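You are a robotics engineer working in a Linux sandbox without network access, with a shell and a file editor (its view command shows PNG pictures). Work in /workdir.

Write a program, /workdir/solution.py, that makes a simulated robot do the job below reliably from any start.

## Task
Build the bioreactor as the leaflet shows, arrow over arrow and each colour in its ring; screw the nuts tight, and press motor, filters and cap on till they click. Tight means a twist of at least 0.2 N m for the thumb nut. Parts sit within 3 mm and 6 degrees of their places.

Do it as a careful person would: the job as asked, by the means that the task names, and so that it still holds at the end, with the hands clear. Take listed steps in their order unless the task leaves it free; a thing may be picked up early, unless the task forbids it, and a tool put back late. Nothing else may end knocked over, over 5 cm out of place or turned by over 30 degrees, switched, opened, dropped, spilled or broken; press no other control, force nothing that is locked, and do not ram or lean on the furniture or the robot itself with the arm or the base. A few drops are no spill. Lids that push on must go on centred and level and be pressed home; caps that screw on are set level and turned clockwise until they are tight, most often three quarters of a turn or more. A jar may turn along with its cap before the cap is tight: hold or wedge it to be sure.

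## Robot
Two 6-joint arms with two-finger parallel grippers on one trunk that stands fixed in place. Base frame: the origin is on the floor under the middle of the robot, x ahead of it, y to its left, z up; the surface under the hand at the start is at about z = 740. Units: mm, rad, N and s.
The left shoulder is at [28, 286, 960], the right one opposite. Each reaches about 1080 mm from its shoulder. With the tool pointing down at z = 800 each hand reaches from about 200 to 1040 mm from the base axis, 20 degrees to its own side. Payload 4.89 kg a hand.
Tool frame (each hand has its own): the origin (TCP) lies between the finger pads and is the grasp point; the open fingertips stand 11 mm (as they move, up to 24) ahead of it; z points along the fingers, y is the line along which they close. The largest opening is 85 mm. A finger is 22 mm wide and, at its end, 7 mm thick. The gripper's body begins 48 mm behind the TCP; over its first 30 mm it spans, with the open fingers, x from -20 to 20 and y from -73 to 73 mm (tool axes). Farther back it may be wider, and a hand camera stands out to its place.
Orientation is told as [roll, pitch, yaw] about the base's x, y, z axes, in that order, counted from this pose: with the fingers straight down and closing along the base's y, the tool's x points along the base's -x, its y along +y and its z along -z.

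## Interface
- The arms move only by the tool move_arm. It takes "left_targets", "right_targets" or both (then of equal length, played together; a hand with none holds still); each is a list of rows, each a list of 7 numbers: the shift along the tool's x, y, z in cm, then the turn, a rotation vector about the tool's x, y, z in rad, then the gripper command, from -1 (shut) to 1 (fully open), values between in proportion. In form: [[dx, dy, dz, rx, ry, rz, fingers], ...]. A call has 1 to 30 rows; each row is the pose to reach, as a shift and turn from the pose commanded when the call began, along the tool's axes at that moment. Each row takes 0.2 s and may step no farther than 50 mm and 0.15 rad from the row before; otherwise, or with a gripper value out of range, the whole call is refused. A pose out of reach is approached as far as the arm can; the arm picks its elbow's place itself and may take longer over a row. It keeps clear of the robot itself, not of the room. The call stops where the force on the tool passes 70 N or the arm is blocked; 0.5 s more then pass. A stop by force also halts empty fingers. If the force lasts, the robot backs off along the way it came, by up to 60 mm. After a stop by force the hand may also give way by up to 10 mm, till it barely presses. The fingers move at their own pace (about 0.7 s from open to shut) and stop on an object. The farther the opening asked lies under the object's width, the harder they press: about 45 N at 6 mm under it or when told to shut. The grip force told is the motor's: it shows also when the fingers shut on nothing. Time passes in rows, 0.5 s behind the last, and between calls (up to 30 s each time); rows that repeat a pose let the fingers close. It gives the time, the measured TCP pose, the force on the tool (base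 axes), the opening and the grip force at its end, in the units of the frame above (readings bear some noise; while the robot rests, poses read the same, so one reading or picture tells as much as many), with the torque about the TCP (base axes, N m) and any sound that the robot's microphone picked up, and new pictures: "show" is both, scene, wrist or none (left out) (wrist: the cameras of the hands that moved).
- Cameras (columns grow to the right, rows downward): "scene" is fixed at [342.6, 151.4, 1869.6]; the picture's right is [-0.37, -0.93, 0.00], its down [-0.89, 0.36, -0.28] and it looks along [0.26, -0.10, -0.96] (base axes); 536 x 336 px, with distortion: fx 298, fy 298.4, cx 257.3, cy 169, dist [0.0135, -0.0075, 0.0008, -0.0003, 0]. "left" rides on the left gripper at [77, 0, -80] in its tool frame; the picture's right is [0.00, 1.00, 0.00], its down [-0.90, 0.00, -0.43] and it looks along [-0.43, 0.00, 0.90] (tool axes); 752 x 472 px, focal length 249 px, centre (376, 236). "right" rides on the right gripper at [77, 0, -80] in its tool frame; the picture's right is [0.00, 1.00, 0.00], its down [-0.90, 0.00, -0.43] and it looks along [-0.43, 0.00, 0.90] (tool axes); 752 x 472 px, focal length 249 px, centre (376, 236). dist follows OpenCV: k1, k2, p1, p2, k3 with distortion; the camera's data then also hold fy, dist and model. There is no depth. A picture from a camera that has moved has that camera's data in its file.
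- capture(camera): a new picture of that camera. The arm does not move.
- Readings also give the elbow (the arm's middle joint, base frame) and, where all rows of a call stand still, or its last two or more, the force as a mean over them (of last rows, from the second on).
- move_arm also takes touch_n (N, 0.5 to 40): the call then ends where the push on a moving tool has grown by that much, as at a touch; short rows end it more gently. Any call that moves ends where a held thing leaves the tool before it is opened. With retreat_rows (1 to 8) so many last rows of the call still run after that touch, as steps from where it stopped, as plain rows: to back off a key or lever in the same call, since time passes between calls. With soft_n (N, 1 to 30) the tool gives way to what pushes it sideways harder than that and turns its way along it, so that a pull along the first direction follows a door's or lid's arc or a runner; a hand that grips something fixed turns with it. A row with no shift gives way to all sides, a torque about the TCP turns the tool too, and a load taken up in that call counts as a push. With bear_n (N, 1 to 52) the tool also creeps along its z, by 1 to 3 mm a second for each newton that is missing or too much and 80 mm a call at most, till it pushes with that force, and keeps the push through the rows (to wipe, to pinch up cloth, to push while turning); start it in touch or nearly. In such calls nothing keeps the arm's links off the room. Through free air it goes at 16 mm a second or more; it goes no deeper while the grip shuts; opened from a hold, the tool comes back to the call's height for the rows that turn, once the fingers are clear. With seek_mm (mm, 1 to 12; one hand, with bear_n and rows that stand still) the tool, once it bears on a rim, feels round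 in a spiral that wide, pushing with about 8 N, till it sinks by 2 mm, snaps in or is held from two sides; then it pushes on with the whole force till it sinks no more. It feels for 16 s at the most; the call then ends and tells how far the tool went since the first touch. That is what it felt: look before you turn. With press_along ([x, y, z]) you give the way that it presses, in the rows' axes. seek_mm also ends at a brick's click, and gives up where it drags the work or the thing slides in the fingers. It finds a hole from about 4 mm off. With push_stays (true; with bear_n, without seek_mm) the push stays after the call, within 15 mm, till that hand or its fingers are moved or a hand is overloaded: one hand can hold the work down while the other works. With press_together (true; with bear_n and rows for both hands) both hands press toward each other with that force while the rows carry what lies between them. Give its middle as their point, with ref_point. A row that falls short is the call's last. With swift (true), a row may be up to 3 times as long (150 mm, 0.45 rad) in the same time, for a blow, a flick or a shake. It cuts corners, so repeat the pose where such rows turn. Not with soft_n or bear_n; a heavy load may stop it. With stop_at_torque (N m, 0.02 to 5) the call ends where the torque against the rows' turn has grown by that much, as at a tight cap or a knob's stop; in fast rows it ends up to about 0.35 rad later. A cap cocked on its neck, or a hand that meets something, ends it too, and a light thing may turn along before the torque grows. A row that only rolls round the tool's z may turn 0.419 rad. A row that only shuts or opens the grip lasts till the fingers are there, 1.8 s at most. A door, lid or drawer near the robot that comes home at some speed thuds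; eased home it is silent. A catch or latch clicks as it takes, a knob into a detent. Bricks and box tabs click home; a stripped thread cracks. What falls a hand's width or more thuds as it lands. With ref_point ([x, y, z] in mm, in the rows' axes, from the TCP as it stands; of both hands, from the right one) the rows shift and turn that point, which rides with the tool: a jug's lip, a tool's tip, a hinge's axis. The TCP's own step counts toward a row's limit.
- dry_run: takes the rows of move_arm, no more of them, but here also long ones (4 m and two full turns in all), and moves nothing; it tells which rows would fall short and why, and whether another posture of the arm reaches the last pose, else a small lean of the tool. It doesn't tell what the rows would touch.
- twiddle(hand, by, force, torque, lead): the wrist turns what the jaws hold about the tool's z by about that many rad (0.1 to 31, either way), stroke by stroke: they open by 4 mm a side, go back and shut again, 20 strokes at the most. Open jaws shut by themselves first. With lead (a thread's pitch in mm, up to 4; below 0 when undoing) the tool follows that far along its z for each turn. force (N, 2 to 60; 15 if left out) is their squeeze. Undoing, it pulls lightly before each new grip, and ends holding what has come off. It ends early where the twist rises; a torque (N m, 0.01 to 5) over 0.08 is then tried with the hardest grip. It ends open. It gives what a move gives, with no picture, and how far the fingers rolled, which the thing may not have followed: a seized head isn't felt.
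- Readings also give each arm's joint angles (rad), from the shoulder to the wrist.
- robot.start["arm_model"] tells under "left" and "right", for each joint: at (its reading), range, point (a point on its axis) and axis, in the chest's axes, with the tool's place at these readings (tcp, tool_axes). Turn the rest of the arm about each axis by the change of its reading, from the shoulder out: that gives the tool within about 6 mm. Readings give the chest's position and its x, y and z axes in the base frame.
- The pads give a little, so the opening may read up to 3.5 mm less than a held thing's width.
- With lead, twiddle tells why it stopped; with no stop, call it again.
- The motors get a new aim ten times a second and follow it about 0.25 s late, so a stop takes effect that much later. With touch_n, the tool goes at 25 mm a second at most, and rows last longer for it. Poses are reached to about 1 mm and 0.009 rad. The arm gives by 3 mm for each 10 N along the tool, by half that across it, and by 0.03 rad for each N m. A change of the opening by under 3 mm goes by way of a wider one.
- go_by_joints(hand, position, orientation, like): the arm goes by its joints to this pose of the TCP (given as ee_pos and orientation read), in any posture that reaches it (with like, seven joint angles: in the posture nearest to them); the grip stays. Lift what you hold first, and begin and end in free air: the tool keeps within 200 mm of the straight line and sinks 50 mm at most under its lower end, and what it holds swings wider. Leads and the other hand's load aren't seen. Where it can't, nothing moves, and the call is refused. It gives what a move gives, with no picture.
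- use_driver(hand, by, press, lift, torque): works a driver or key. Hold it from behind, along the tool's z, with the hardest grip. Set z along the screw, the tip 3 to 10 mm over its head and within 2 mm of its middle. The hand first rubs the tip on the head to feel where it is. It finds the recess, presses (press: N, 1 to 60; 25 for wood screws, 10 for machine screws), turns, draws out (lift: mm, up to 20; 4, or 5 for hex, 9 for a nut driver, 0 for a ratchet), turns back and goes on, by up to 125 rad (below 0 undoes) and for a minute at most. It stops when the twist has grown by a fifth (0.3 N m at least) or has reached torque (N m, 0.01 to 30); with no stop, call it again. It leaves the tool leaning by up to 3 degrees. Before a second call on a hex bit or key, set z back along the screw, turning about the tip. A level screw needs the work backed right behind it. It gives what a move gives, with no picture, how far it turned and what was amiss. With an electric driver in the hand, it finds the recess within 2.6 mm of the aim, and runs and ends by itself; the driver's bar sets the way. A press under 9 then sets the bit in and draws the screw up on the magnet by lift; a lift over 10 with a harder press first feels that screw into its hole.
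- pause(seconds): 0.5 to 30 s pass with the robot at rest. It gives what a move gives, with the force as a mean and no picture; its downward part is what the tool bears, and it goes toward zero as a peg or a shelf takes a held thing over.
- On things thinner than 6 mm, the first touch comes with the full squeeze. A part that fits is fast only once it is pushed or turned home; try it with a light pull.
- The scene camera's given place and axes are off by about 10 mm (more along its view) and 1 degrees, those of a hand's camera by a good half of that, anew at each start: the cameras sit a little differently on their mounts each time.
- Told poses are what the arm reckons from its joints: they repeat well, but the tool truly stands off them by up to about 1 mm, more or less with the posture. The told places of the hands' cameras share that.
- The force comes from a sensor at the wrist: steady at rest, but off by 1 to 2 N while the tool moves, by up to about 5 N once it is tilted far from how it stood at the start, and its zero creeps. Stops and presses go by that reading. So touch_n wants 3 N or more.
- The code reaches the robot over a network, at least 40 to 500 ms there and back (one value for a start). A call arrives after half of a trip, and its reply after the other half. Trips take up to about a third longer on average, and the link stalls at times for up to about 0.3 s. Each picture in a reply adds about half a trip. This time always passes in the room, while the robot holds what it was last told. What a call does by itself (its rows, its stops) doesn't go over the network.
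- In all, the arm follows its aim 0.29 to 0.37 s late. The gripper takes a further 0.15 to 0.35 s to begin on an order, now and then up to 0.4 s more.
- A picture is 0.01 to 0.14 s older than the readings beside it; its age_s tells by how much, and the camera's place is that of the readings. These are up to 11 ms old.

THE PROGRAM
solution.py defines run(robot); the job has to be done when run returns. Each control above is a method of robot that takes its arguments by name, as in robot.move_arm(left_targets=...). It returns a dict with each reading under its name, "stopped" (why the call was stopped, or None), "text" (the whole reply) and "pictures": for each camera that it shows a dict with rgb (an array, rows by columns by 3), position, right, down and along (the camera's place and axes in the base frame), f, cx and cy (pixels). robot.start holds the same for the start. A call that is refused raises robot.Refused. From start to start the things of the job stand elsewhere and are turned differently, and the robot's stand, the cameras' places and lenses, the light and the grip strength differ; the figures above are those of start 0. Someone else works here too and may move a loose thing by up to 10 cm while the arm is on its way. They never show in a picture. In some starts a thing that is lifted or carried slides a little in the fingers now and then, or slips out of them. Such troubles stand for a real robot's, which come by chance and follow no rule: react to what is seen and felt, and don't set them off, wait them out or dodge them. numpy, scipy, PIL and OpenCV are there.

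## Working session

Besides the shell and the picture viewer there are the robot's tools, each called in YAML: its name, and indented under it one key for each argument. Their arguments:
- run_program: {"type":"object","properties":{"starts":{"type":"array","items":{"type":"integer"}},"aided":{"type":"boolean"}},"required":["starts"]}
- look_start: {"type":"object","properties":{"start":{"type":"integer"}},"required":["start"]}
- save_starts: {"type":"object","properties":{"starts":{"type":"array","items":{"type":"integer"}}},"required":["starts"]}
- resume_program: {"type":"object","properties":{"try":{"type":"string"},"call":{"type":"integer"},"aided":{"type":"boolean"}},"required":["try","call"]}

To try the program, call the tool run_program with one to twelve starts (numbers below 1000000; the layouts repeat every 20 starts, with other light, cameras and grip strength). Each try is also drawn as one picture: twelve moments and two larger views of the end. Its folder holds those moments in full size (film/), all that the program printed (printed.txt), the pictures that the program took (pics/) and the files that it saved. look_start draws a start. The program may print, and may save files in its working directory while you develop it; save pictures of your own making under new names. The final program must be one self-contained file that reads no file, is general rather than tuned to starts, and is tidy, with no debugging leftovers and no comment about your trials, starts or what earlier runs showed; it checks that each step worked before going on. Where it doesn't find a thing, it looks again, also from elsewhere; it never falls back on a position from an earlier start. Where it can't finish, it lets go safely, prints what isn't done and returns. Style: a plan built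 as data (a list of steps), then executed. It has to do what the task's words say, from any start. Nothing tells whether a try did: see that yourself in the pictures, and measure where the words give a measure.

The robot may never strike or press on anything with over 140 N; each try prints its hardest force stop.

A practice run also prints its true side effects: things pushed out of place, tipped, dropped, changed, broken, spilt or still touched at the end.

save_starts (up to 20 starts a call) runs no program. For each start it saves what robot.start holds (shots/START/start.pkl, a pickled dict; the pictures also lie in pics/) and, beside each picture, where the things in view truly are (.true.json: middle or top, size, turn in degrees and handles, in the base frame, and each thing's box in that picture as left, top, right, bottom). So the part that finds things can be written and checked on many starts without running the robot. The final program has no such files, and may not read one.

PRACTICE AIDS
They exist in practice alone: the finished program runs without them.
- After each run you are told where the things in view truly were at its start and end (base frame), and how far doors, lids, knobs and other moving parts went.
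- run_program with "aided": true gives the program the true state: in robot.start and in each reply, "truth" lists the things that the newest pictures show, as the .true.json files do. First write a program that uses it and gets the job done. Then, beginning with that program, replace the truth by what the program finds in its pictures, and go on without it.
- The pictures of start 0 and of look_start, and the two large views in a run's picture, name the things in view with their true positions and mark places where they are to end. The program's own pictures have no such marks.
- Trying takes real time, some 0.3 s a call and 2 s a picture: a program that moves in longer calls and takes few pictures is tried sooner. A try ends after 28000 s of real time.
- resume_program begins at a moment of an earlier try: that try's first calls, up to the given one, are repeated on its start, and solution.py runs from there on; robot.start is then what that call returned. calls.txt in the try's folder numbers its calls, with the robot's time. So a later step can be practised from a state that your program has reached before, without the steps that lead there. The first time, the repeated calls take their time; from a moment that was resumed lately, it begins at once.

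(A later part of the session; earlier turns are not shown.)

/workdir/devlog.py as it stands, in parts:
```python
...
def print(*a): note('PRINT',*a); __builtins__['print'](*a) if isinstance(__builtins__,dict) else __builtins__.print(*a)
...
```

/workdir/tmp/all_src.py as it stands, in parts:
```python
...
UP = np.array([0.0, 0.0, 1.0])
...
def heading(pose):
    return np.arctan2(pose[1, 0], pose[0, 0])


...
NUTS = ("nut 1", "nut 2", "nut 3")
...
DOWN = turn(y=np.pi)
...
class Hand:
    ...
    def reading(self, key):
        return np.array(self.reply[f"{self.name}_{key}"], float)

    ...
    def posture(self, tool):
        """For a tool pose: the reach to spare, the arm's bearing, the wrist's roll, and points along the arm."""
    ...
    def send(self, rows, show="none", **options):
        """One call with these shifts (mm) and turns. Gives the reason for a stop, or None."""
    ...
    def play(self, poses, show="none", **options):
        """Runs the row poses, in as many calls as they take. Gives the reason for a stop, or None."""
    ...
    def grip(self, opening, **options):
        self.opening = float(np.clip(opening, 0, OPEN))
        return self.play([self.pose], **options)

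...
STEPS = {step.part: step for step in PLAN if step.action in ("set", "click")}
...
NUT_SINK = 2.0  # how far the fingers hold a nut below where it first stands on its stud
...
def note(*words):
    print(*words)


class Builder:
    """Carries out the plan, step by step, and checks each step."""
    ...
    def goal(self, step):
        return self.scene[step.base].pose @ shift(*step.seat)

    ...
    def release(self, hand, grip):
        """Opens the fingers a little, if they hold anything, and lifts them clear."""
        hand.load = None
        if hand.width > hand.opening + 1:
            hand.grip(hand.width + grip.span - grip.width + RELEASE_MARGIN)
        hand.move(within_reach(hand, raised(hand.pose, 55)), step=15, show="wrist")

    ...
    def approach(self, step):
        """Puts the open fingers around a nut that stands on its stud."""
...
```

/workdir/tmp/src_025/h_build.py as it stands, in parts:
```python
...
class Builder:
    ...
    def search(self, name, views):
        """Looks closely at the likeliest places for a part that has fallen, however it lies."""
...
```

```bash
cd /workdir; ex(){ sed -n '/# ---- the nuts/,/# ---- the steps/p' $1; }; ex solution.py > tmp/nuts_final.txt; for r in 018_start20 019_start29 019_start30 023_start3 024_start11 024_start3; do ex runs/$r/solution.py | grep -v "note(" | diff -q - tmp/nuts_final.txt >/dev/null && echo $r same || echo $r differs; done; ex runs/019_start29/solution.py | diff - tmp/nuts_final.txt; grep -n "^TIGHT" solution.py runs/019_start29/solution.py; grep -H "STATE.*stirrer" runs/01[89]*/calls.log runs/02[34]*/calls.log | head -40
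```

```text
018_start20 same
019_start29 same
019_start30 same
023_start3 same
024_start11 same
024_start3 same
9d8
<         note("stance", step.part, way.hand.name, round(way.cost, 1), "pitch", round(np.degrees(lean(way.grasp @ DOWN))))
70d68
<         note("  run down", turned)
78d75
<         note("  tightened", step.part, turned, tight)
solution.py:1297:TIGHT = 0.3
runs/019_start29/solution.py:1237:TIGHT = 0.3
runs/018_start20/calls.log:   >> STATE 263 stirrer cpu 83 wall 1896
runs/018_start21/calls.log:   >> STATE 279 stirrer cpu 84 wall 2008
runs/018_start22/calls.log:   >> STATE 300 stirrer cpu 90 wall 1937
runs/018_start25/calls.log:   >> STATE 258 stirrer cpu 77 wall 1904
runs/018_start26/calls.log:   >> STATE 258 stirrer cpu 79 wall 1807
runs/018_start27/calls.log:   >> STATE 276 stirrer cpu 85 wall 2017
runs/018_start29/calls.log:   >> STATE 262 stirrer cpu 79 wall 1936
runs/018_start30/calls.log:   >> STATE 345 stirrer cpu 118 wall 2473
runs/018_start32/calls.log:   >> STATE 267 stirrer cpu 86 wall 1873
runs/018_start33/calls.log:   >> STATE 264 stirrer cpu 79 wall 1867
runs/018_start34/calls.log:   >> STATE 259 stirrer cpu 79 wall 1992
runs/018_start39/calls.log:   >> STATE 289 stirrer cpu 98 wall 2184
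runs/024_start11/calls.log:   >> STATE 18 stirrer cpu 24 wall 129
runs/024_start3/calls.log:   >> STATE 13 stirrer cpu 19 wall 88
runs/024_start50/calls.log:   >> STATE 13 stirrer cpu 19 wall 85
runs/024_start7/calls.log:   >> STATE 13 stirrer cpu 19 wall 88
```

```bash
cd /workdir; python3 - <<'E'
import glob,json,os,numpy as np
# the last tightening round in the clean runs: pictures come in pairs over each nut (z~920 before, z~953 after)
for run in ['025_start43','025_start54','025_start58','025_start70']:
    t=[float(l.split()[1]) for l in open(f'runs/{run}/calls.txt') if l.strip()]
    d=np.diff([0]+t)
    print(run,len(t))
    # a check of a firm nut = 6 calls: travel, touch, grip, short twist, open, lift (five of them under 2.6 s)
    hits=[k+1 for k in range(5,len(d)) if np.all(d[k-4:k+1]<2.7) and d[k-5]>2.7 and (k+1==len(d) or d[k+1]>2.7)]
    print(hits)
E
```

```text
025_start43 481
[212, 339]
025_start54 387
[249, 256]
025_start58 390
[147, 250]
025_start70 388
[190, 258]
```

```bash
cd /workdir; cat > tmp/measure_nuts.py <<'E'
def run(robot):
    b = Builder(robot)
    for name in NUTS:
        step = STEPS[name]
        way = b.approach(step); hand = way.hand
        t0 = hand.reading("torque")[2]
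        hand.grip(0)
        centre = b.goal(step)[:3, 3] - NUT_SINK * UP
        r0, out = hand.posture(hand.pose).roll, []
        for k in range(26):
            hand.send([[0, 0, 0, 0, 0, 0.025]] * 4)
            tz = hand.reading("torque")[2]
            out.append((round(float(r0 - hand.posture(hand.pose).roll), 3), round(float(tz), 2)))
            if tz > 0.36: break
        print(name, "open", t0, "grip", hand.reading("grip_force"), "(turn, torque):", out)
        b.release(hand, step.grip)
E
python3 mk.py resume=018_start20:263 extra=tmp/measure_nuts.py
```

```text
(no output)
```

resume_program:
  try: "018_start20"
  call: 263

```text
start 20: the program ran to its end; ended at 892 s after 93 calls; force stops 0; side effects: none; picture: runs/026_start20/film.png
truly, at the start (base frame, mm): bioreactor stand middle [707.0, -41.0, 809.0], turned 12.0 degrees; base bottle middle [532.0, -232.0, 776.0], turned 20.0 degrees; antifoam bottle middle [661.0, -438.0, 776.0], turned 104.0 degrees; glucose bottle middle [696.0, -541.0, 776.0], turned 49.0 degrees; culture vessel middle [558.0, 380.0, 785.0], turned 147.0 degrees; vessel gasket middle [582.0, 165.0, 746.0], turned -102.0 degrees; head plate middle [759.0, 352.0, 753.0], turned -86.0 degrees; acidity probe middle [760.0, -240.0, 827.0], turned -89.0 degrees; oxygen probe middle [761.0, -290.0, 827.0], turned -89.0 degrees; temperature probe middle [762.0, -340.0, 827.0], turned -89.0 degrees; gas sparger middle [763.0, -390.0, 820.0], turned -89.0 degrees; sampling pipe middle [811.0, -389.0, 826.0], turned -89.0 degrees; exhaust condenser middle [810.0, -334.0, 869.0], turned -89.0 degrees; stirrer shaft middle [498.0, -301.0, 804.0], turned 167.0 degrees; thumb nut middle [473.0, 236.0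, 748.0], turned 176.0 degrees; thumb nut middle [488.0, -86.0, 748.0], turned -98.0 degrees
truly, at the end (base frame, mm): bioreactor stand middle [707.0, -41.0, 809.0], turned 12.0 degrees; base bottle middle [812.0, -70.0, 800.0], turned -58.0 degrees; antifoam bottle middle [802.0, -23.0, 800.0], turned 136.0 degrees; glucose bottle middle [791.0, 24.0, 800.0], turned 161.0 degrees; culture vessel middle [678.0, -50.0, 809.0], turned 99.0 degrees; vessel gasket middle [677.0, -50.0, 852.0], turned -119.0 degrees; head plate middle [679.0, -49.0, 870.0], turned 12.0 degrees; acidity probe middle [760.0, -240.0, 827.0], turned -89.0 degrees; oxygen probe middle [761.0, -290.0, 827.0], turned -89.0 degrees; temperature probe middle [762.0, -340.0, 827.0], turned -89.0 degrees; gas sparger middle [763.0, -390.0, 820.0], turned -89.0 degrees; sampling pipe middle [811.0, -389.0, 826.0], turned -89.0 degrees; exhaust condenser middle [810.0, -334.0, 869.0], turned -89.0 degrees; stirrer shaft middle [498.0, -301.0, 804.0], turned 167.0 degrees; thumb nut middle [663.0, 21.0, 873.0], turned 105.0 degrees; thumb nut middle [629.0, -102.0, 873.0], turned -157.0 degrees
nut 1 open 0.0 grip 21.6 (turn, torque): [(0.02, 0.11), (0.045, 0.16), (0.065, 0.15), (0.093, 0.23), (0.116, 0.15), (0.142, 0.2), (0.165, 0.16), (0.192, 0.23), (0.215, 0.19), (0.241, 0.17), (0.265, 0.24), (0.293, 0.17), (0.316, 0.18), (0.346, 0.17), (0.366, 0.16), (0.392, 0.15), (0.415, 0.19), (0.441, 0.13), (0.468, 0.11), (0.494, 0.11), (0.516, 0.1), (0.544, 0.11), (0.569, 0.12), (0.591, 0.09), (0.621, 0.1), (0.645, 0.07)]
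nut 2 open -0.01 grip 21.5 (turn, torque): [(0.018, 0.13), (0.04, 0.14), (0.072, 0.08), (0.096, 0.01), (0.122, 0.01), (0.148, -0.02), (0.172, -0.05), (0.198, 0.03), (0.225, -0.03), (0.244, 0.1), (0.266, 0.18), (0.285, 0.25), (0.313, 0.29), (0.343, 0.29), (0.362, 0.24), (0.389, 0.23), (0.411, 0.22), (0.443, 0.2), (0.462, 0.14), (0.489, 0.16), (0.518, 0.13), (0.543, 0.12), (0.568, 0.1), (0.593, 0.09), (0.618, 0.06), (0.647, 0.06)]
nut 3 open 0.0 grip 21.6 (turn, torque): [(0.014, -0.02), (0.042, -0.02), (0.068, 0.06), (0.09, 0.15), (0.112, 0.21), (0.132, 0.19), (0.16, 0.23), (0.183, 0.22), (0.213, 0.23), (0.233, 0.23), (0.261, 0.21), (0.282, 0.18), (0.315, 0.2), (0.335, 0.18), (0.358, 0.17), (0.391, 0.14), (0.412, 0.13), (0.435, 0.1), (0.461, 0.11), (0.486, 0.09), (0.514, 0.09), (0.54, 0.08), (0.567, -0.02), (0.589, 0.04), (0.615, 0.09), (0.635, 0.11)]
```

```bash
cd /workdir; cat > tmp/measure_nuts.py <<'E'
def nut_truth(reply, centre):
    t = reply.get("truth") or []
    if isinstance(t, dict): t = t.get("things", t)
    near = [x for x in t if isinstance(x, dict) and "nut" in x.get("name", "") and np.hypot(*(np.array(x["centre"][:2]) - centre[:2])) < 10]
    return near[0] if near else None
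def run(robot):
    b = Builder(robot)
    for name in NUTS:
        step = STEPS[name]
        centre = b.goal(step)[:3, 3] - NUT_SINK * UP
        way = b.approach(step); hand = way.hand
        hand.play([hand.pose], show="both")
        print(name, "before", nut_truth(hand.reply, centre))
        hand.grip(0)
        r0, out = hand.posture(hand.pose).roll, []
        for k in range(13):
            hand.send([[0, 0, 0, 0, 0, 0.025], [0, 0, 0, 0, 0, 0.05], [0, 0, 0, 0, 0, 0.05], [0, 0, 0, 0, 0, 0.05]], show="both")
            tz = hand.reading("torque")[2]
            n = nut_truth(hand.reply, centre)
            out.append((round(float(np.degrees(r0 - hand.posture(hand.pose).roll))), round(float(tz), 2), n and n["yaw"], hand.width, np.round(hand.reading("force"), 0).tolist()))
        print(name, "(wrist deg, torque, nut yaw, width, F):", out)
        b.release(hand, step.grip)
        hand.play([hand.pose], show="both")
        print(name, "after", nut_truth(hand.reply, centre))
E
python3 mk.py resume=018_start20:263 extra=tmp/measure_nuts.py
```

```text
(no output)
```

resume_program:
  try: "018_start20"
  call: 263
  aided: true

```text
start 20: the program ran to its end; ended at 844 s after 60 calls; force stops 0; side effects: none; picture: runs/027_start20/film.png
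truly, at the start (base frame, mm): bioreactor stand middle [707.0, -41.0, 809.0], turned 12.0 degrees; base bottle middle [532.0, -232.0, 776.0], turned 20.0 degrees; antifoam bottle middle [661.0, -438.0, 776.0], turned 104.0 degrees; glucose bottle middle [696.0, -541.0, 776.0], turned 49.0 degrees; culture vessel middle [558.0, 380.0, 785.0], turned 147.0 degrees; vessel gasket middle [582.0, 165.0, 746.0], turned -102.0 degrees; head plate middle [759.0, 352.0, 753.0], turned -86.0 degrees; acidity probe middle [760.0, -240.0, 827.0], turned -89.0 degrees; oxygen probe middle [761.0, -290.0, 827.0], turned -89.0 degrees; temperature probe middle [762.0, -340.0, 827.0], turned -89.0 degrees; gas sparger middle [763.0, -390.0, 820.0], turned -89.0 degrees; sampling pipe middle [811.0, -389.0, 826.0], turned -89.0 degrees; exhaust condenser middle [810.0, -334.0, 869.0], turned -89.0 degrees; stirrer shaft middle [498.0, -301.0, 804.0], turned 167.0 degrees; thumb nut middle [473.0, 236.0, 748.0], turned 176.0 degrees; thumb nut middle [488.0, -86.0, 748.0], turned -98.0 degrees
truly, at the end (base frame, mm): bioreactor stand middle [707.0, -41.0, 809.0], turned 12.0 degrees; base bottle middle [812.0, -70.0, 800.0], turned -58.0 degrees; antifoam bottle middle [802.0, -23.0, 800.0], turned 136.0 degrees; glucose bottle middle [791.0, 24.0, 800.0], turned 161.0 degrees; culture vessel middle [678.0, -50.0, 809.0], turned 99.0 degrees; head plate middle [679.0, -49.0, 870.0], turned 12.0 degrees; acidity probe middle [760.0, -240.0, 827.0], turned -89.0 degrees; oxygen probe middle [761.0, -290.0, 827.0], turned -89.0 degrees; temperature probe middle [762.0, -340.0, 827.0], turned -89.0 degrees; gas sparger middle [763.0, -390.0, 820.0], turned -89.0 degrees; stirrer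 shaft middle [498.0, -301.0, 804.0], turned 167.0 degrees; thumb nut middle [663.0, 21.0, 873.0], turned 107.0 degrees; thumb nut middle [629.0, -102.0, 873.0], turned -157.0 degrees; thumb nut middle [744.0, -77.0, 872.0], turned 101.0 degrees; stirrer motor middle [743.0, 109.0, 766.0], turned 76.0 degrees; inlet filter middle [573.0, -343.0, 756.0], turned 171.0 degrees
, [0.0, -3.0, 3.0]), (6, 0.23, 115.0, 26.5, [1.0, -3.0, 2.0]), (8, 0.21, 113.0, 26.5, [1.0, -4.0, 1.0]), (11, 0.22, 110.0, 26.5, [0.0, -4.0, 2.0]), (14, 0.17, 108.0, 26.5, [1.0, -2.0, 1.0]), (17, 0.2, 108.0, 26.9, [1.0, -2.0, 0.0]), (20, 0.2, 107.0, 26.9, [1.0, -2.0, 0.0]), (23, 0.11, 107.0, 26.9, [2.0, -2.0, 1.0]), (25, 0.11, 107.0, 26.9, [1.0, -4.0, 1.0]), (29, 0.12, 107.0, 26.9, [1.0, -3.0, 1.0]), (31, 0.1, 107.0, 26.9, [1.0, -3.0, 1.0]), (35, 0.06, 107.0, 26.9, [-1.0, -4.0, 1.0]), (37, 0.01, 107.0, 26.5, [2.0, -3.0, 1.0])]
nut 1 after {'name': 'thumb nut', 'centre': [663.0, 21.0, 873.0], 'size': [27.0, 27.0, 16.0], 'yaw': 107.0, 'tilt': 0, 'foot_top_z': [865.0, 881.0]}
nut 2 before {'name': 'thumb nut', 'centre': [629.0, -102.0, 873.0], 'size': [27.0, 27.0, 16.0], 'yaw': -157.0, 'tilt': 0, 'foot_top_z': [865.0, 881.0]}
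nut 2 (wrist deg, torque, nut yaw, width, F): [(2, 0.15, -157.0, 26.9, [0.0, -0.0, 0.0]), (5, 0.13, -157.0, 26.9, [1.0, -2.0, 1.0]), (8, 0.1, -157.0, 26.5, [1.0, -2.0, 1.0]), (11, 0.04, -157.0, 26.5, [4.0, -1.0, 0.0]), (14, 0.16, -157.0, 26.0, [1.0, -2.0, 0.0]), (17, 0.22, -157.0, 26.5, [3.0, -2.0, 0.0]), (20, 0.3, -157.0, 26.5, [1.0, -3.0, 1.0]), (22, 0.23, -157.0, 26.9, [0.0, -3.0, 1.0]), (25, 0.19, -157.0, 26.9, [0.0, -3.0, 0.0]), (28, 0.19, -157.0, 26.9, [0.0, -3.0, 0.0]), (31, 0.09, -157.0, 26.9, [0.0, -4.0, 0.0]), (34, 0.16, -157.0, 26.9, [1.0, -3.0, 0.0]), (37, 0.07, -157.0, 26.9, [-1.0, -4.0, 2.0])]
nut 2 after {'name': 'thumb nut', 'centre': [629.0, -102.0, 873.0], 'size': [27.0, 27.0, 16.0], 'yaw': -157.0, 'tilt': 0, 'foot_top_z': [865.0, 881.0]}
nut 3 before {'name': 'thumb nut', 'centre': [744.0, -77.0, 872.0], 'size': [27.0, 27.0, 16.0], 'yaw': 102.0, 'tilt': 0, 'foot_top_z': [864.0, 880.0]}
nut 3 (wrist deg, torque, nut yaw, width, F): [(3, 0.07, 101.0, 26.5, [1.0, -2.0, 1.0]), (5, 0.15, None, 26.0, [1.0, -3.0, 1.0]), (8, 0.21, None, 26.5, [2.0, -3.0, 0.0]), (11, 0.24, None, 26.5, [0.0, -4.0, 1.0]), (14, 0.22, None, 26.9, [0.0, -3.0, 1.0]), (17, 0.17, None, 26.9, [-2.0, -3.0, 0.0]), (20, 0.17, None, 26.9, [1.0, -3.0, -0.0]), (23, 0.15, None, 26.9, [1.0, -2.0, 1.0]), (26, 0.15, None, 26.9, [0.0, -4.0, 0.0]), (29, 0.07, None, 26.9, [1.0, -2.0, 0.0]), (31, 0.05, 101.0, 26.5, [2.0, -3.0, 0.0]), (34, 0.11, 101.0, 26.5, [-1.0, -4.0, 1.0]), (37, 0.14, 101.0, 26.0, [2.0, -3.0, 0.0])]
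nut 3 after {'name': 'thumb nut', 'centre': [744.0, -77.0, 872.0], 'size': [27.0, 27.0, 16.0], 'yaw': 101.0, 'tilt': 0, 'foot_top_z': [864.0, 880.0]}
```

```bash
cd /workdir; cp tmp/final_025.py solution.py; head -c 1200 runs/027_start20/printed.txt; echo; ./lg 018_start20 "stance nut 1" "STATE 263" | grep -v refit | cut -c1-210 | tail -62
```

```text
nut 1 before {'name': 'thumb nut', 'centre': [663.0, 21.0, 873.0], 'size': [27.0, 27.0, 16.0], 'yaw': 116.0, 'tilt': 0, 'foot_top_z': [865.0, 881.0]}
nut 1 (wrist deg, torque, nut yaw, width, F): [(3, 0.16, 116.0, 26.0, [0.0, -3.0, 3.0]), (6, 0.23, 115.0, 26.5, [1.0, -3.0, 2.0]), (8, 0.21, 113.0, 26.5, [1.0, -4.0, 1.0]), (11, 0.22, 110.0, 26.5, [0.0, -4.0, 2.0]), (14, 0.17, 108.0, 26.5, [1.0, -2.0, 1.0]), (17, 0.2, 108.0, 26.9, [1.0, -2.0, 0.0]), (20, 0.2, 107.0, 26.9, [1.0, -2.0, 0.0]), (23, 0.11, 107.0, 26.9, [2.0, -2.0, 1.0]), (25, 0.11, 107.0, 26.9, [1.0, -4.0, 1.0]), (29, 0.12, 107.0, 26.9, [1.0, -3.0, 1.0]), (31, 0.1, 107.0, 26.9, [1.0, -3.0, 1.0]), (35, 0.06, 107.0, 26.9, [-1.0, -4.0, 1.0]), (37, 0.01, 107.0, 26.5, [2.0, -3.0, 1.0])]
nut 1 after {'name': 'thumb nut', 'centre': [663.0, 21.0, 873.0], 'size': [27.0, 27.0, 16.0], 'yaw': 107.0, 'tilt': 0, 'foot_top_z': [865.0, 881.0]}
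nut 2 before {'name': 'thumb nut', 'centre': [629.0, -102.0, 873.0], 'size': [27.0, 27.0, 16.0], 'yaw': -157.0, 'tilt': 0, 'foot_top_z': [865.0, 881.0]}
nut 2 (wrist deg, torque, nut yaw, width, F): [(2, 0.15, -157.0, 26.9, [0.0, -0.0, 0.0]), (5, 0.13, -157.0, 26.9, [1.0, -2.0, 1.0]), (8, 0.1, -157.
#214 r -> t=596.7 p=[745.3,-76.0,897.9] o=[0.0,0.004,0.806] F=[0.2,0.2,0.5] Tz=-0.04 w=26.9 g=8.3
#215 r stop_at_torque=0.17 -> t=599.2 p=[744.9,-76.3,897.5] o=[0.002,-0.002,-2.369] F=[-2.7,-1.9,1.2] Tz=-0.04 w=26.5 g=6.9
 >> run down 34.00451840517401
#216 r -> t=600.6 p=[744.8,-76.3,897.5] o=[0.002,-0.002,-2.363] F=[0.0,0.1,0.6] Tz=-0.02 w=32.9 g=0.0
#217 r P -> t=602.5 p=[745.4,-76.2,952.6] o=[0.002,0.0,-2.363] F=[0.1,0.3,0.0] Tz=-0.01 w=33.1 g=0.0
 >> STATE 217 nuts cpu 63 wall 1447
 >> stance nut 3 right 2.1 pitch 0
#218 r P -> t=610.3 p=[745.2,-76.3,920.3] o=[0.0,0.002,0.035] F=[0.2,0.4,0.5] Tz=0.0 w=35.2 g=0.2
#219 r touch_n=5 -> t=612.1 p=[745.4,-75.9,897.6] o=[0.0,0.002,0.044] F=[0.1,0.0,0.6] Tz=0.0 w=35.2 g=0.0
#220 r -> t=613.6 p=[745.3,-76.7,898.0] o=[-0.002,0.002,0.044] F=[0.1,-2.3,1.1] Tz=0.0 w=26.9 g=22.1
#221 r stop_at_torque=0.3 bear_n=3 -> t=618.8 p=[743.6,-77.3,897.1] o=[0.0,-0.005,-2.555] F=[-5.6,-2.9,1.4] Tz=0.03 w=26.9 g=21.5
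#222 r -> t=620.5 p=[743.5,-77.3,897.1] o=[0.0,-0.005,-2.557] F=[0.2,-0.1,-0.3] Tz=-0.01 w=34.7 g=0.1
#223 r -> t=624.5 p=[745.5,-76.3,897.9] o=[-0.004,0.003,-3.14] F=[0.1,-0.4,0.3] Tz=-0.01 w=34.7 g=0.0
#224 r -> t=626.0 p=[745.3,-76.8,898.0] o=[-0.002,0.004,3.141] F=[-0.2,-2.5,0.7] Tz=-0.02 w=26.9 g=21.5
#225 r stop_at_torque=0.32 bear_n=3 -> t=633.8 p=[745.6,-77.2,897.1] o=[-0.006,-0.004,-0.328] F=[-0.1,-2.4,3.0] Tz=0.24 w=26.5 g=21.4
#226 r -> t=635.6 p=[745.6,-77.3,897.1] o=[-0.006,-0.004,-0.33] F=[-0.5,0.3,0.7] Tz=-0.03 w=35.6 g=0.1
#227 r -> t=638.5 p=[745.3,-76.1,897.1] o=[0.002,-0.002,-3.117] F=[-0.1,0.1,0.2] Tz=-0.01 w=35.6 g=0.1
#228 r -> t=640.1 p=[745.2,-76.8,897.3] o=[0.003,-0.002,-3.117] F=[-0.6,-2.1,-0.1] Tz=-0.02 w=26.9 g=21.8
#229 r stop_at_torque=0.32 bear_n=3 -> t=644.4 p=[744.5,-77.0,895.5] o=[0.0,0.0,1.956] F=[-0.1,0.4,0.5] Tz=-0.08 w=26.5 g=22.0 STOP=12 the torque grew by the amount asked
 >> tightened nut 3 3.8083210313598284 True
#230 r -> t=646.3 p=[744.5,-77.0,895.5] o=[0.0,0.0,1.958] F=[-0.2,0.4,0.7] Tz=0.0 w=32.9 g=0.1
#231 r P -> t=648.2 p=[744.1,-76.7,950.7] o=[0.0,0.0,1.958] F=[-0.3,0.3,0.7] Tz=-0.03 w=32.9 g=0.0
 >> stance nut 2 right 2.1 pitch 0
#232 r P -> t=655.9 p=[630.0,-101.8,919.7] o=[-0.002,-0.003,0.389] F=[-0.5,0.3,0.6] Tz=0.01 w=34.7 g=0.1
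#233 r touch_n=5 -> t=657.6 p=[630.3,-101.7,898.6] o=[-0.002,0.005,0.389] F=[-0.2,0.3,0.7] Tz=-0.01 w=34.7 g=0.0
#234 r -> t=659.1 p=[630.3,-101.3,897.8] o=[-0.002,0.005,0.388] F=[-0.6,0.2,0.9] Tz=-0.01 w=26.5 g=21.6
#235 r stop_at_torque=0.31 bear_n=3 -> t=665.0 p=[628.5,-102.3,897.1] o=[0.0,-0.011,-2.609] F=[-4.8,-2.9,2.0] Tz=0.02 w=26.0 g=21.9
#236 r -> t=666.7 p=[628.5,-102.3,897.1] o=[0.0,-0.011,-2.609] F=[-0.1,0.0,0.7] Tz=-0.01 w=35.6 g=0.1
#237 r -> t=670.9 p=[630.9,-101.4,897.8] o=[0.002,0.0,-3.088] F=[0.3,0.5,0.5] Tz=-0.02 w=35.6 g=0.1
#238 r -> t=672.3 p=[630.3,-101.7,898.1] o=[0.004,-0.002,-3.091] F=[-1.9,-1.9,1.2] Tz=-0.01 w=26.0 g=21.4
#239 r stop_at_torque=0.31 bear_n=3 -> t=680.6 p=[629.9,-101.3,896.8] o=[0.005,0.004,0.789] F=[0.4,0.9,0.5] Tz=-0.21 w=26.0 g=22.0 STOP=22 the torque grew by the amount asked
 >> tightened nut 2 5.398123809310566 True
#240 r -> t=682.3 p=[629.9,-101.3,896.9] o=[0.005,0.004,0.799] F=[-0.1,0.1,0.5] Tz=0.0 w=32.4 g=0.1
#241 r P -> t=684.1 p=[629.5,-101.6,952.1] o=[0.005,0.004,0.799] F=[-0.6,0.3,0.1] Tz=-0.02 w=32.4 g=0.1
 >> stance nut 1 right 2.3 pitch 0
#242 r P -> t=690.3 p=[663.6,22.2,919.6] o=[-0.003,0.0,0.213] F=[-0.2,0.3,0.9] Tz=-0.01 w=35.6 g=0.0
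#243 r touch_n=5 -> t=692.1 p=[663.4,22.3,898.1] o=[0.005,0.002,0.213] F=[-0.4,0.5,0.9] Tz=0.0 w=35.6 g=0.1
#244 r -> t=693.8 p=[663.7,21.5,898.3] o=[0.004,0.002,0.213] F=[0.5,-1.9,1.4] Tz=-0.01 w=26.9 g=21.9
#245 r stop_at_torque=0.31 bear_n=3 -> t=699.2 p=[661.9,20.8,897.5] o=[-0.002,-0.005,-2.491] F=[-5.2,-5.3,2.5] Tz=0.03 w=26.9 g=21.9
#246 r -> t=700.9 p=[661.9,20.7,897.5] o=[-0.002,-0.005,-2.491] F=[-0.1,0.2,0.9] Tz=0.01 w=34.7 g=0.1
#247 r -> t=704.9 p=[663.7,22.3,897.8] o=[-0.002,0.005,-2.97] F=[-0.3,0.5,0.7] Tz=-0.01 w=35.2 g=0.0
#248 r -> t=706.4 p=[663.7,21.5,897.8] o=[0.002,-0.003,-2.972] F=[0.0,-2.0,0.6] Tz=-0.01 w=26.9 g=21.5
#249 r stop_at_torque=0.31 bear_n=3 -> t=715.0 p=[663.6,22.2,896.8] o=[0.002,-0.005,0.686] F=[0.2,0.6,1.0] Tz=-0.15 w=26.5 g=21.7 STOP=23 the torque grew by the amount asked
 >> tightened nut 1 5.330048766468186 True
#250 r -> t=716.2 p=[663.6,22.2,896.8] o=[0.002,-0.005,0.688] F=[-0.2,0.3,0.0] Tz=0.0 w=32.4 g=0.2
#251 r P -> t=718.1 p=[663.5,22.1,951.9] o=[0.002,-0.005,0.688] F=[0.0,-0.5,0.6] Tz=-0.02 w=32.4 g=0.0
 >> stance nut 3 right 2.1 pitch 0
#252 r P -> t=723.0 p=[745.1,-76.6,919.5] o=[-0.003,-0.003,0.042] F=[-0.4,0.1,0.9] Tz=0.01 w=35.6 g=0.1
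#253 r touch_n=5 -> t=724.8 p=[745.2,-76.3,898.4] o=[0.005,0.0,0.033] F=[-0.1,0.3,0.9] Tz=0.0 w=35.6 g=0.0
#254 r -> t=726.6 p=[745.0,-77.1,898.6] o=[0.005,0.0,0.033] F=[0.3,-1.4,0.8] Tz=-0.01 w=26.5 g=21.9
#255 r stop_at_torque=0.31 bear_n=3 -> t=727.9 p=[745.2,-77.1,898.3] o=[-0.003,0.003,-0.126] F=[0.1,0.2,0.9] Tz=-0.06 w=26.5 g=21.9 STOP=3 the torque grew by the amount asked
 >> tightened nut 3 0.16096632661383592 True
#256 r -> t=729.6 p=[745.2,-77.1,898.3] o=[0.0,-0.005,-0.124] F=[0.0,0.2,0.7] Tz=0.0 w=32.4 g=0.1
#257 r P -> t=731.4 p=[745.4,-76.8,953.5] o=[0.0,-0.005,-0.124] F=[-0.4,-0.2,-0.2] Tz=-0.01 w=32.4 g=0.1
 >> stance nut 2 right 2.1 pitch 0
#258 r P -> t=737.0 p=[629.9,-101.5,920.5] o=[0.0,0.004,0.386] F=[-0.2,0.3,1.3] Tz=0.0 w=35.6 g=0.1
#259 r touch_n=5 -> t=738.8 p=[629.7,-101.4,897.8] o=[0.0,0.004,0.386] F=[-0.8,0.2,0.3] Tz=0.0 w=35.6 g=0.1
#260 r -> t=740.2 p=[629.7,-101.4,897.9] o=[0.0,0.004,0.386] F=[0.1,-0.3,0.7] Tz=-0.01 w=26.9 g=21.7
#261 r stop_at_torque=0.31 bear_n=3 -> t=741.8 p=[630.0,-101.6,897.5] o=[-0.003,0.0,0.07] F=[-0.3,0.0,1.1] Tz=-0.07 w=26.5 g=21.6 STOP=4 the torque grew by the amount asked
 >> tightened nut 2 0.31654107692606276 True
#262 r -> t=743.0 p=[630.1,-101.6,897.5] o=[-0.003,0.0,0.071] F=[0.3,0.0,-0.1] Tz=-0.01 w=32.9 g=0.1
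#263 r P -> t=744.9 p=[630.0,-101.8,952.6] o=[-0.003,0.0,0.071] F=[0.2,0.4,0.4] Tz=-0.02 w=32.9 g=0.1
```

```bash
cd /workdir; cat > tmp/measure_nuts.py <<'E'
def nut_yaw(reply, centre):
    t = reply.get("truth") or []
    if isinstance(t, dict): t = t.get("things", t)
    near = [x for x in t if isinstance(x, dict) and "nut" in x.get("name", "") and np.hypot(*(np.array(x["centre"][:2]) - centre[:2])) < 10]
    return near[0]["yaw"] if near else None
def run(robot):
    b = Builder(robot)
    step = STEPS["nut 1"]
    centre = b.goal(step)[:3, 3] - NUT_SINK * UP
    way = b.approach(step); hand = way.hand
    def tell(what):
        note(what, "wrist", round(float(np.degrees(heading(hand.pose @ DOWN)))), "T", hand.reading("torque")[2], "nut", nut_yaw(hand.reply, centre), "w", hand.width, (hand.reply["stopped"] or "")[-40:])
    def rows(angle, pace, still=0):
        n = int(np.ceil(abs(angle) / pace - 1e-6))
        return [[0, 0, 0, 0, 0, a] for a in list(np.linspace(0, angle, n + 1)[1:]) + [angle] * still]
    hand.grip(0, show="wrist"); tell("gripped")
    for k in range(3):
        hand.send(rows(-0.1, 0.05, 2), show="wrist"); tell("undo")
    hand.send(rows(-0.7, 0.1, 2), show="wrist"); tell("undo")
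    for k in range(12):
        hand.send(rows(0.1, 0.05, 1), show="wrist"); tell("slow")
    for k in range(2):
        hand.grip(35); hand.send(rows(-1.1, 0.3)); hand.grip(0)
        hand.send(rows(1.1, 0.12), show="wrist"); tell("plain stroke")
    for k in range(4):
        hand.grip(35); hand.send(rows(-0.45, 0.3)); hand.grip(0)
        hand.send(rows(1.8, 0.12), show="wrist", stop_at_torque=0.31, bear_n=3); tell("stop stroke")
    hand.grip(35); hand.send(rows(-1.1, 0.3)); hand.grip(0)
    hand.send(rows(1.1, 0.12), show="wrist"); tell("plain stroke")
    b.release(hand, step.grip); tell("released")
E
python3 mk.py resume=018_start20:263 extra=tmp/measure_nuts.py
```

```text
(no output)
```

resume_program:
  try: "018_start20"
  call: 263
  aided: true

```text
start 20: the program ran to its end; ended at 821 s after 49 calls; force stops 0; side effects: none; picture: runs/028_start20/film.png
truly, at the start (base frame, mm): bioreactor stand middle [707.0, -41.0, 809.0], turned 12.0 degrees; base bottle middle [532.0, -232.0, 776.0], turned 20.0 degrees; antifoam bottle middle [661.0, -438.0, 776.0], turned 104.0 degrees; glucose bottle middle [696.0, -541.0, 776.0], turned 49.0 degrees; culture vessel middle [558.0, 380.0, 785.0], turned 147.0 degrees; vessel gasket middle [582.0, 165.0, 746.0], turned -102.0 degrees; head plate middle [759.0, 352.0, 753.0], turned -86.0 degrees; acidity probe middle [760.0, -240.0, 827.0], turned -89.0 degrees; oxygen probe middle [761.0, -290.0, 827.0], turned -89.0 degrees; temperature probe middle [762.0, -340.0, 827.0], turned -89.0 degrees; gas sparger middle [763.0, -390.0, 820.0], turned -89.0 degrees; sampling pipe middle [811.0, -389.0, 826.0], turned -89.0 degrees; exhaust condenser middle [810.0, -334.0, 869.0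], turned -89.0 degrees; stirrer shaft middle [498.0, -301.0, 804.0], turned 167.0 degrees; thumb nut middle [473.0, 236.0, 748.0], turned 176.0 degrees; thumb nut middle [488.0, -86.0, 748.0], turned -98.0 degrees
truly, at the end (base frame, mm): bioreactor stand middle [707.0, -41.0, 809.0], turned 12.0 degrees; base bottle middle [812.0, -70.0, 800.0], turned -58.0 degrees; antifoam bottle middle [802.0, -23.0, 800.0], turned 136.0 degrees; glucose bottle middle [791.0, 24.0, 800.0], turned 161.0 degrees; culture vessel middle [678.0, -50.0, 809.0], turned 99.0 degrees; vessel gasket middle [678.0, -50.0, 852.0], turned -119.0 degrees; head plate middle [679.0, -49.0, 870.0], turned 12.0 degrees; acidity probe middle [760.0, -240.0, 827.0], turned -89.0 degrees; oxygen probe middle [761.0, -290.0, 827.0], turned -89.0 degrees; temperature probe middle [762.0, -340.0, 827.0], turned -89.0 degrees; gas sparger middle [763.0, -390.0, 820.0], turned -89.0 degrees; sampling pipe middle [811.0, -389.0, 826.0], turned -89.0 degrees; exhaust condenser middle [810.0, -334.0, 869.0], turned -89.0 degrees; thumb nut middle [663.0, 21.0, 873.0], turned 102.0 degrees; thumb nut middle [629.0, -102.0, 873.0], turned -157.0 degrees; thumb nut middle [744.0, -78.0, 872.0], turned 102.0 degrees
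```

```bash
cd /workdir; cp tmp/final_025.py solution.py; grep ">>" runs/028_start20/calls.log | cut -c1-160
```

```text
   >> stance nut 1 right 2.3 pitch 0
   >>   refit head plate 0.59 679 [ 0.08  0.25 -0.  ] -0.0007
   >> gripped wrist 12 T 0.03 nut 116.0 w 26.0 
   >> undo wrist 18 T -0.16 nut 121.0 w 26.5 
   >> undo wrist 23 T -0.09 nut 126.0 w 26.5 
   >> undo wrist 29 T -0.19 nut 132.0 w 26.5 
   >> undo wrist 70 T -0.06 nut 172.0 w 26.5 
   >> slow wrist 64 T 0.08 nut 169.0 w 26.0 
   >> slow wrist 58 T 0.13 nut 164.0 w 26.0 
   >> slow wrist 52 T 0.08 nut 158.0 w 26.0 
   >> slow wrist 47 T 0.13 nut 152.0 w 26.0 
   >> slow wrist 41 T 0.11 nut 147.0 w 26.0 
   >> slow wrist 35 T 0.16 nut 141.0 w 26.0 
   >> slow wrist 30 T 0.18 nut 136.0 w 26.0 
   >> slow wrist 24 T 0.23 nut 131.0 w 26.5 
   >> slow wrist 18 T 0.19 nut 125.0 w 26.5 
   >> slow wrist 12 T 0.21 nut 120.0 w 26.5 
   >> slow wrist 7 T 0.19 nut 115.0 w 26.5 
   >> slow wrist 1 T 0.18 nut 110.0 w 26.5 
   >> plain stroke wrist 1 T 0.15 nut 105.0 w 26.0 
   >> plain stroke wrist 1 T 0.07 nut 104.0 w 26.5 
   >> stop stroke wrist 23 T -0.13 nut 104.0 w 26.5 e commanded pose is now the measured one
   >> stop stroke wrist 25 T 0.03 nut 103.0 w 26.5 e commanded pose is now the measured one
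   >> stop stroke wrist 23 T -0.11 nut 103.0 w 26.5 e commanded pose is now the measured one
   >> stop stroke wrist 25 T 0.02 nut 103.0 w 26.5 e commanded pose is now the measured one
   >> plain stroke wrist 25 T 0.28 nut 102.0 w 26.5 
   >> released wrist 24 T -0.01 nut 102.0 w 32.4 
   >> END wall 294
```

```bash
cd /workdir; python3 - <<'E'
import glob,re
for f in sorted(glob.glob('runs/01[6789]*/calls.log')):
    L=open(f).read().split('\n'); out=[]; g=None; pitch=None
    for k,l in enumerate(L):
        if '>> stance' in l: pitch=l.split()[-1]
        if '>> tightened' in l:
            p=L[k-1]; m=re.search(r'T=\[[^,]*,[^,]*,([^]]*)\] w=\S+ g=(\S+)',p)
            w=l.split()
            out.append(f"n{w[3]}:{float(w[4]):.1f}{'S' if 'STOP' in p else '-'}{float(m.group(1)):+.2f}{'' if pitch=='0' else 'p'+pitch}"); g=m.group(2)
    if out: print(f.split('/')[1],'g',g,' '.join(out))
E
grep -n "TIGHT" src/*.py; grep -n "def draw_up" -A20 src/h_build.py; cat final.py
```

```text
src/h_build.py:5:TIGHT = 0.3
src/h_build.py:431:        turned, tight = self.wind(way, step, 50, 0, 0.12, TIGHT, bear_n=3)
428:    def draw_up(self, step):
429-        """Tightens one nut with the hardest grip. Gives how far it turned."""
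430-        way = self.approach(step)
431-        turned, tight = self.wind(way, step, 50, 0, 0.12, TIGHT, bear_n=3)
432-        note("  tightened", step.part, turned, tight)
433-        self.release(way.hand, step.grip)
434-        if not tight:
435-            raise Trouble(f"the {step.part} does not get tight")
436-        return turned
437-
438-    def tighten(self):
439-        """Draws the nuts up in turn, until none of them gives much any more."""
440-        firm = 0
441-        for name in 4 * NUTS[::-1]:
442-            firm = firm + 1 if self.draw_up(STEPS[name]) < 0.6 else 1
443-            if firm == len(NUTS):
444-                return
445-
446-    # ---- the steps
447-
448-    def seated(self, step):
"""final.py -> the clean solution.py"""
import glob,re,ast
s=''.join(open(f).read() for f in sorted(glob.glob('/workdir/src/*.py')))
s=s.replace('def note(*words):\n    print(*words)\n\n\n','')
s=re.sub(r'(?m)^ +note\(.*\n','',s)
assert 'note(' not in s
compile(s,'solution.py','exec')
open('/workdir/solution.py','w').write(s)
tree=ast.parse(s)
used={n.id for n in ast.walk(tree) if isinstance(n,ast.Name) and isinstance(n.ctx,ast.Load)}|{n.attr for n in ast.walk(tree) if isinstance(n,ast.Attribute) and isinstance(n.ctx,ast.Load)}
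for n in ast.walk(tree):
    if isinstance(n,(ast.FunctionDef,ast.ClassDef)) and n.name not in used and not n.name.startswith('__'): print('unused def',n.name)
    if isinstance(n,ast.Attribute) and isinstance(n.ctx,ast.Store) and n.attr not in used: print('unused attr',n.attr)
    if isinstance(n,ast.FunctionDef):
        loads={m.id for m in ast.walk(n) if isinstance(m,ast.Name) and isinstance(m.ctx,ast.Load)}
        for m in ast.walk(n):
            if isinstance(m,ast.Name) and isinstance(m.ctx,ast.Store) and m.id not in loads and m.id!='_': print('unused local',n.name,m.id)
        for a in n.args.args:
            if a.arg not in loads and a.arg!='self': print('unused arg',n.name,a.arg)
for n in tree.body:
    for m in ast.walk(n) if isinstance(n,ast.Assign) else ():
        if isinstance(m,ast.Name) and isinstance(m.ctx,ast.Store) and m.id not in used and m.id!='_': print('unused global',m.id)
    if isinstance(n,(ast.Import,ast.ImportFrom)):
        for a in n.names:
            if (a.asname or a.name) not in used: print('unused import',a.name)
print(len(s.split('\n')),'lines; longest',max(map(len,s.split('\n'))), sum(len(l)>120 for l in s.split('\n')),'over 120')
```

```bash
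cd /workdir; ls runs/01[5-9]*/calls.log | wc -l; python3 - <<'E'
import glob,re
for f in sorted(glob.glob('/workdir/runs/0[01]*/calls.log')):
    L=open(f).read().split('\n'); out=[]; g=None; pitch=None
    for k,l in enumerate(L):
        if '>> stance' in l: pitch=l.split()[-1]
        if 'tightened' in l:
            p=L[k-1]; m=re.search(r'T=\[[^,]*,[^,]*,([^]]*)\] w=\S+ g=(\S+)',p)
            w=l.split()
            if not m: continue
            try: out.append(f"n{w[3]}:{float(w[4]):.1f}{'S' if 'STOP' in p else '-'}{float(m.group(1)):+.2f}{'' if pitch=='0' else 'p'+str(pitch)}"); g=m.group(2)
            except Exception: pass
    if out: print(f.split('/')[-2],'g',g,' '.join(out))
E
```

```text
40
013_start1 g 19.7 n3:10.7-+0.09pNone n1:12.6-+0.13pNone n2:11.1-+0.22pNone n3:0.0-+0.03pNone n1:0.0-+0.15pNone n2:0.0-+0.05pNone n3:0.0-+0.12pNone n1:0.0-+0.14pNone n2:0.0-+0.16pNone n3:0.0-+0.11pNone n1:0.0-+0.11pNone n2:0.0-+0.17pNone n3:0.6-+0.13pNone n1:0.6-+0.15pNone n2:1.2-+0.21pNone n3:0.0-+0.18pNone n1:0.0-+0.08pNone n2:0.0-+0.03pNone n3:0.0-+0.25pNone n1:0.0-+0.15pNone n2:0.0-+0.05pNone n3:0.0S-0.04pNone n1:0.0-+0.13pNone n2:0.0-+0.10pNone
014_start0 g 44.8 n3:7.9S-0.23pNone n2:6.7S-0.20pNone n1:6.7S-0.23pNone n3:0.1S-0.39pNone n2:0.1S-0.18pNone
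014_start10 g 25.7 n3:11.7S-0.12pNone n2:6.5S-0.20pNone n1:7.1S-0.20pNone n3:0.1S-0.15pNone n2:1.4S-0.18pNone n1:0.1S-0.07pNone n3:0.1S-0.17pNone
016_start3 g 31.1 n3:6.2S-0.13 n2:5.0S-0.12 n1:7.8S-0.22p12 n3:0.1S-0.17 n2:0.1S-0.17
016_start4 g 20.5 n3:25.6S-0.11 n2:4.0S-0.09 n1:33.8S-0.11 n3:0.3S-0.09 n2:2.8S-0.11 n1:5.0S-0.15 n3:0.3S-0.10 n2:0.2S-0.09
017_start28 g 28.2 n3:6.1S-0.19 n2:5.1S-0.14 n1:4.5S-0.22 n3:0.1S-0.16 n2:0.1S-0.27
017_start31 g 41.2 n3:5.8S-0.14 n2:4.9S-0.16 n1:4.5S-0.26 n3:0.1S-0.22 n2:0.3S-0.27
017_start34 g 43.0 n3:6.1S-0.16 n2:4.7S-0.31 n1:3.9S-0.15 n3:0.1S-0.40 n2:0.2S-0.25
017_start35 g 32.1 n3:6.1S-0.20 n2:4.7S-0.17 n1:5.2S-0.28 n3:0.1S-0.11 n2:0.5S-0.22
017_start36 g 26.6 n3:6.5S-0.13 n2:4.7S-0.04 n1:7.5S-0.08p12 n3:0.2S-0.06 n2:0.1S-0.05
017_start37 g 31.1 n3:6.0S-0.16 n2:4.2S-0.18 n1:4.9S-0.23 n3:0.4S-0.17 n2:0.7S-0.21 n1:0.1S-0.26 n3:0.1S-0.23
017_start38 g 30.5 n3:6.0S-0.18 n2:5.3S-0.26 n1:3.7S-0.17 n3:0.1S-0.23 n2:0.4S-0.31
017_start39 g 36.0 n3:5.9S-0.18 n2:4.7S-0.21 n1:4.8S-0.23 n3:0.1S-0.29 n2:0.4S-0.22
018_start20 g 21.6 n3:3.8S-0.08 n2:5.4S-0.21 n1:5.3S-0.15 n3:0.2S-0.06 n2:0.3S-0.07
018_start21 g 32.1 n3:5.9S-0.10 n2:5.7S+0.04 n1:4.8S-0.18 n3:0.1S-0.17 n2:0.1S-0.22
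018_start22 g 39.7 n3:5.8S-0.20 n2:4.8S-0.16 n1:4.9S-0.11 n3:0.1S-0.24 n2:0.1S-0.25
018_start25 g 29.9 n3:5.5S-0.16 n2:5.1S-0.16 n1:4.8S-0.18 n3:0.1S-0.15 n2:0.1S-0.24
018_start26 g 43.6 n3:5.4S-0.18 n2:5.4S-0.33 n1:4.4S-0.19 n3:0.2S-0.38 n2:0.1S-0.30
018_start27 g 25.8 n3:6.2S-0.13 n2:5.5S-0.13 n1:4.4S-0.13 n3:0.2S-0.05 n2:0.5S-0.09
018_start29 g 43.9 n3:6.0S-0.16 n2:4.8S-0.22 n1:4.6S-0.25 n3:0.1S-0.42 n2:0.1S-0.25
018_start30 g 34.5 n3:5.8S-0.25 n2:4.3S-0.16 n1:4.7S-0.21 n3:0.1S-0.27 n2:0.2S-0.21
018_start32 g 22.9 n3:6.0S-0.16 n2:5.0S-0.22 n1:5.4S-0.23 n3:0.1S-0.10 n2:0.4S-0.11
018_start33 g 20.0 n3:7.2S-0.08 n2:5.2S-0.16 n1:5.1S-0.09 n3:0.5S-0.06 n2:0.5S-0.12
018_start34 g 43.0 n3:6.1S-0.16 n2:5.1S-0.36 n1:3.8S-0.11 n3:0.1S-0.35 n2:0.1S-0.39
018_start39 g 36.8 n3:6.1S-0.25 n2:4.0S-0.18 n1:4.7S-0.21 n3:0.1S-0.26 n2:0.5S-0.23
```

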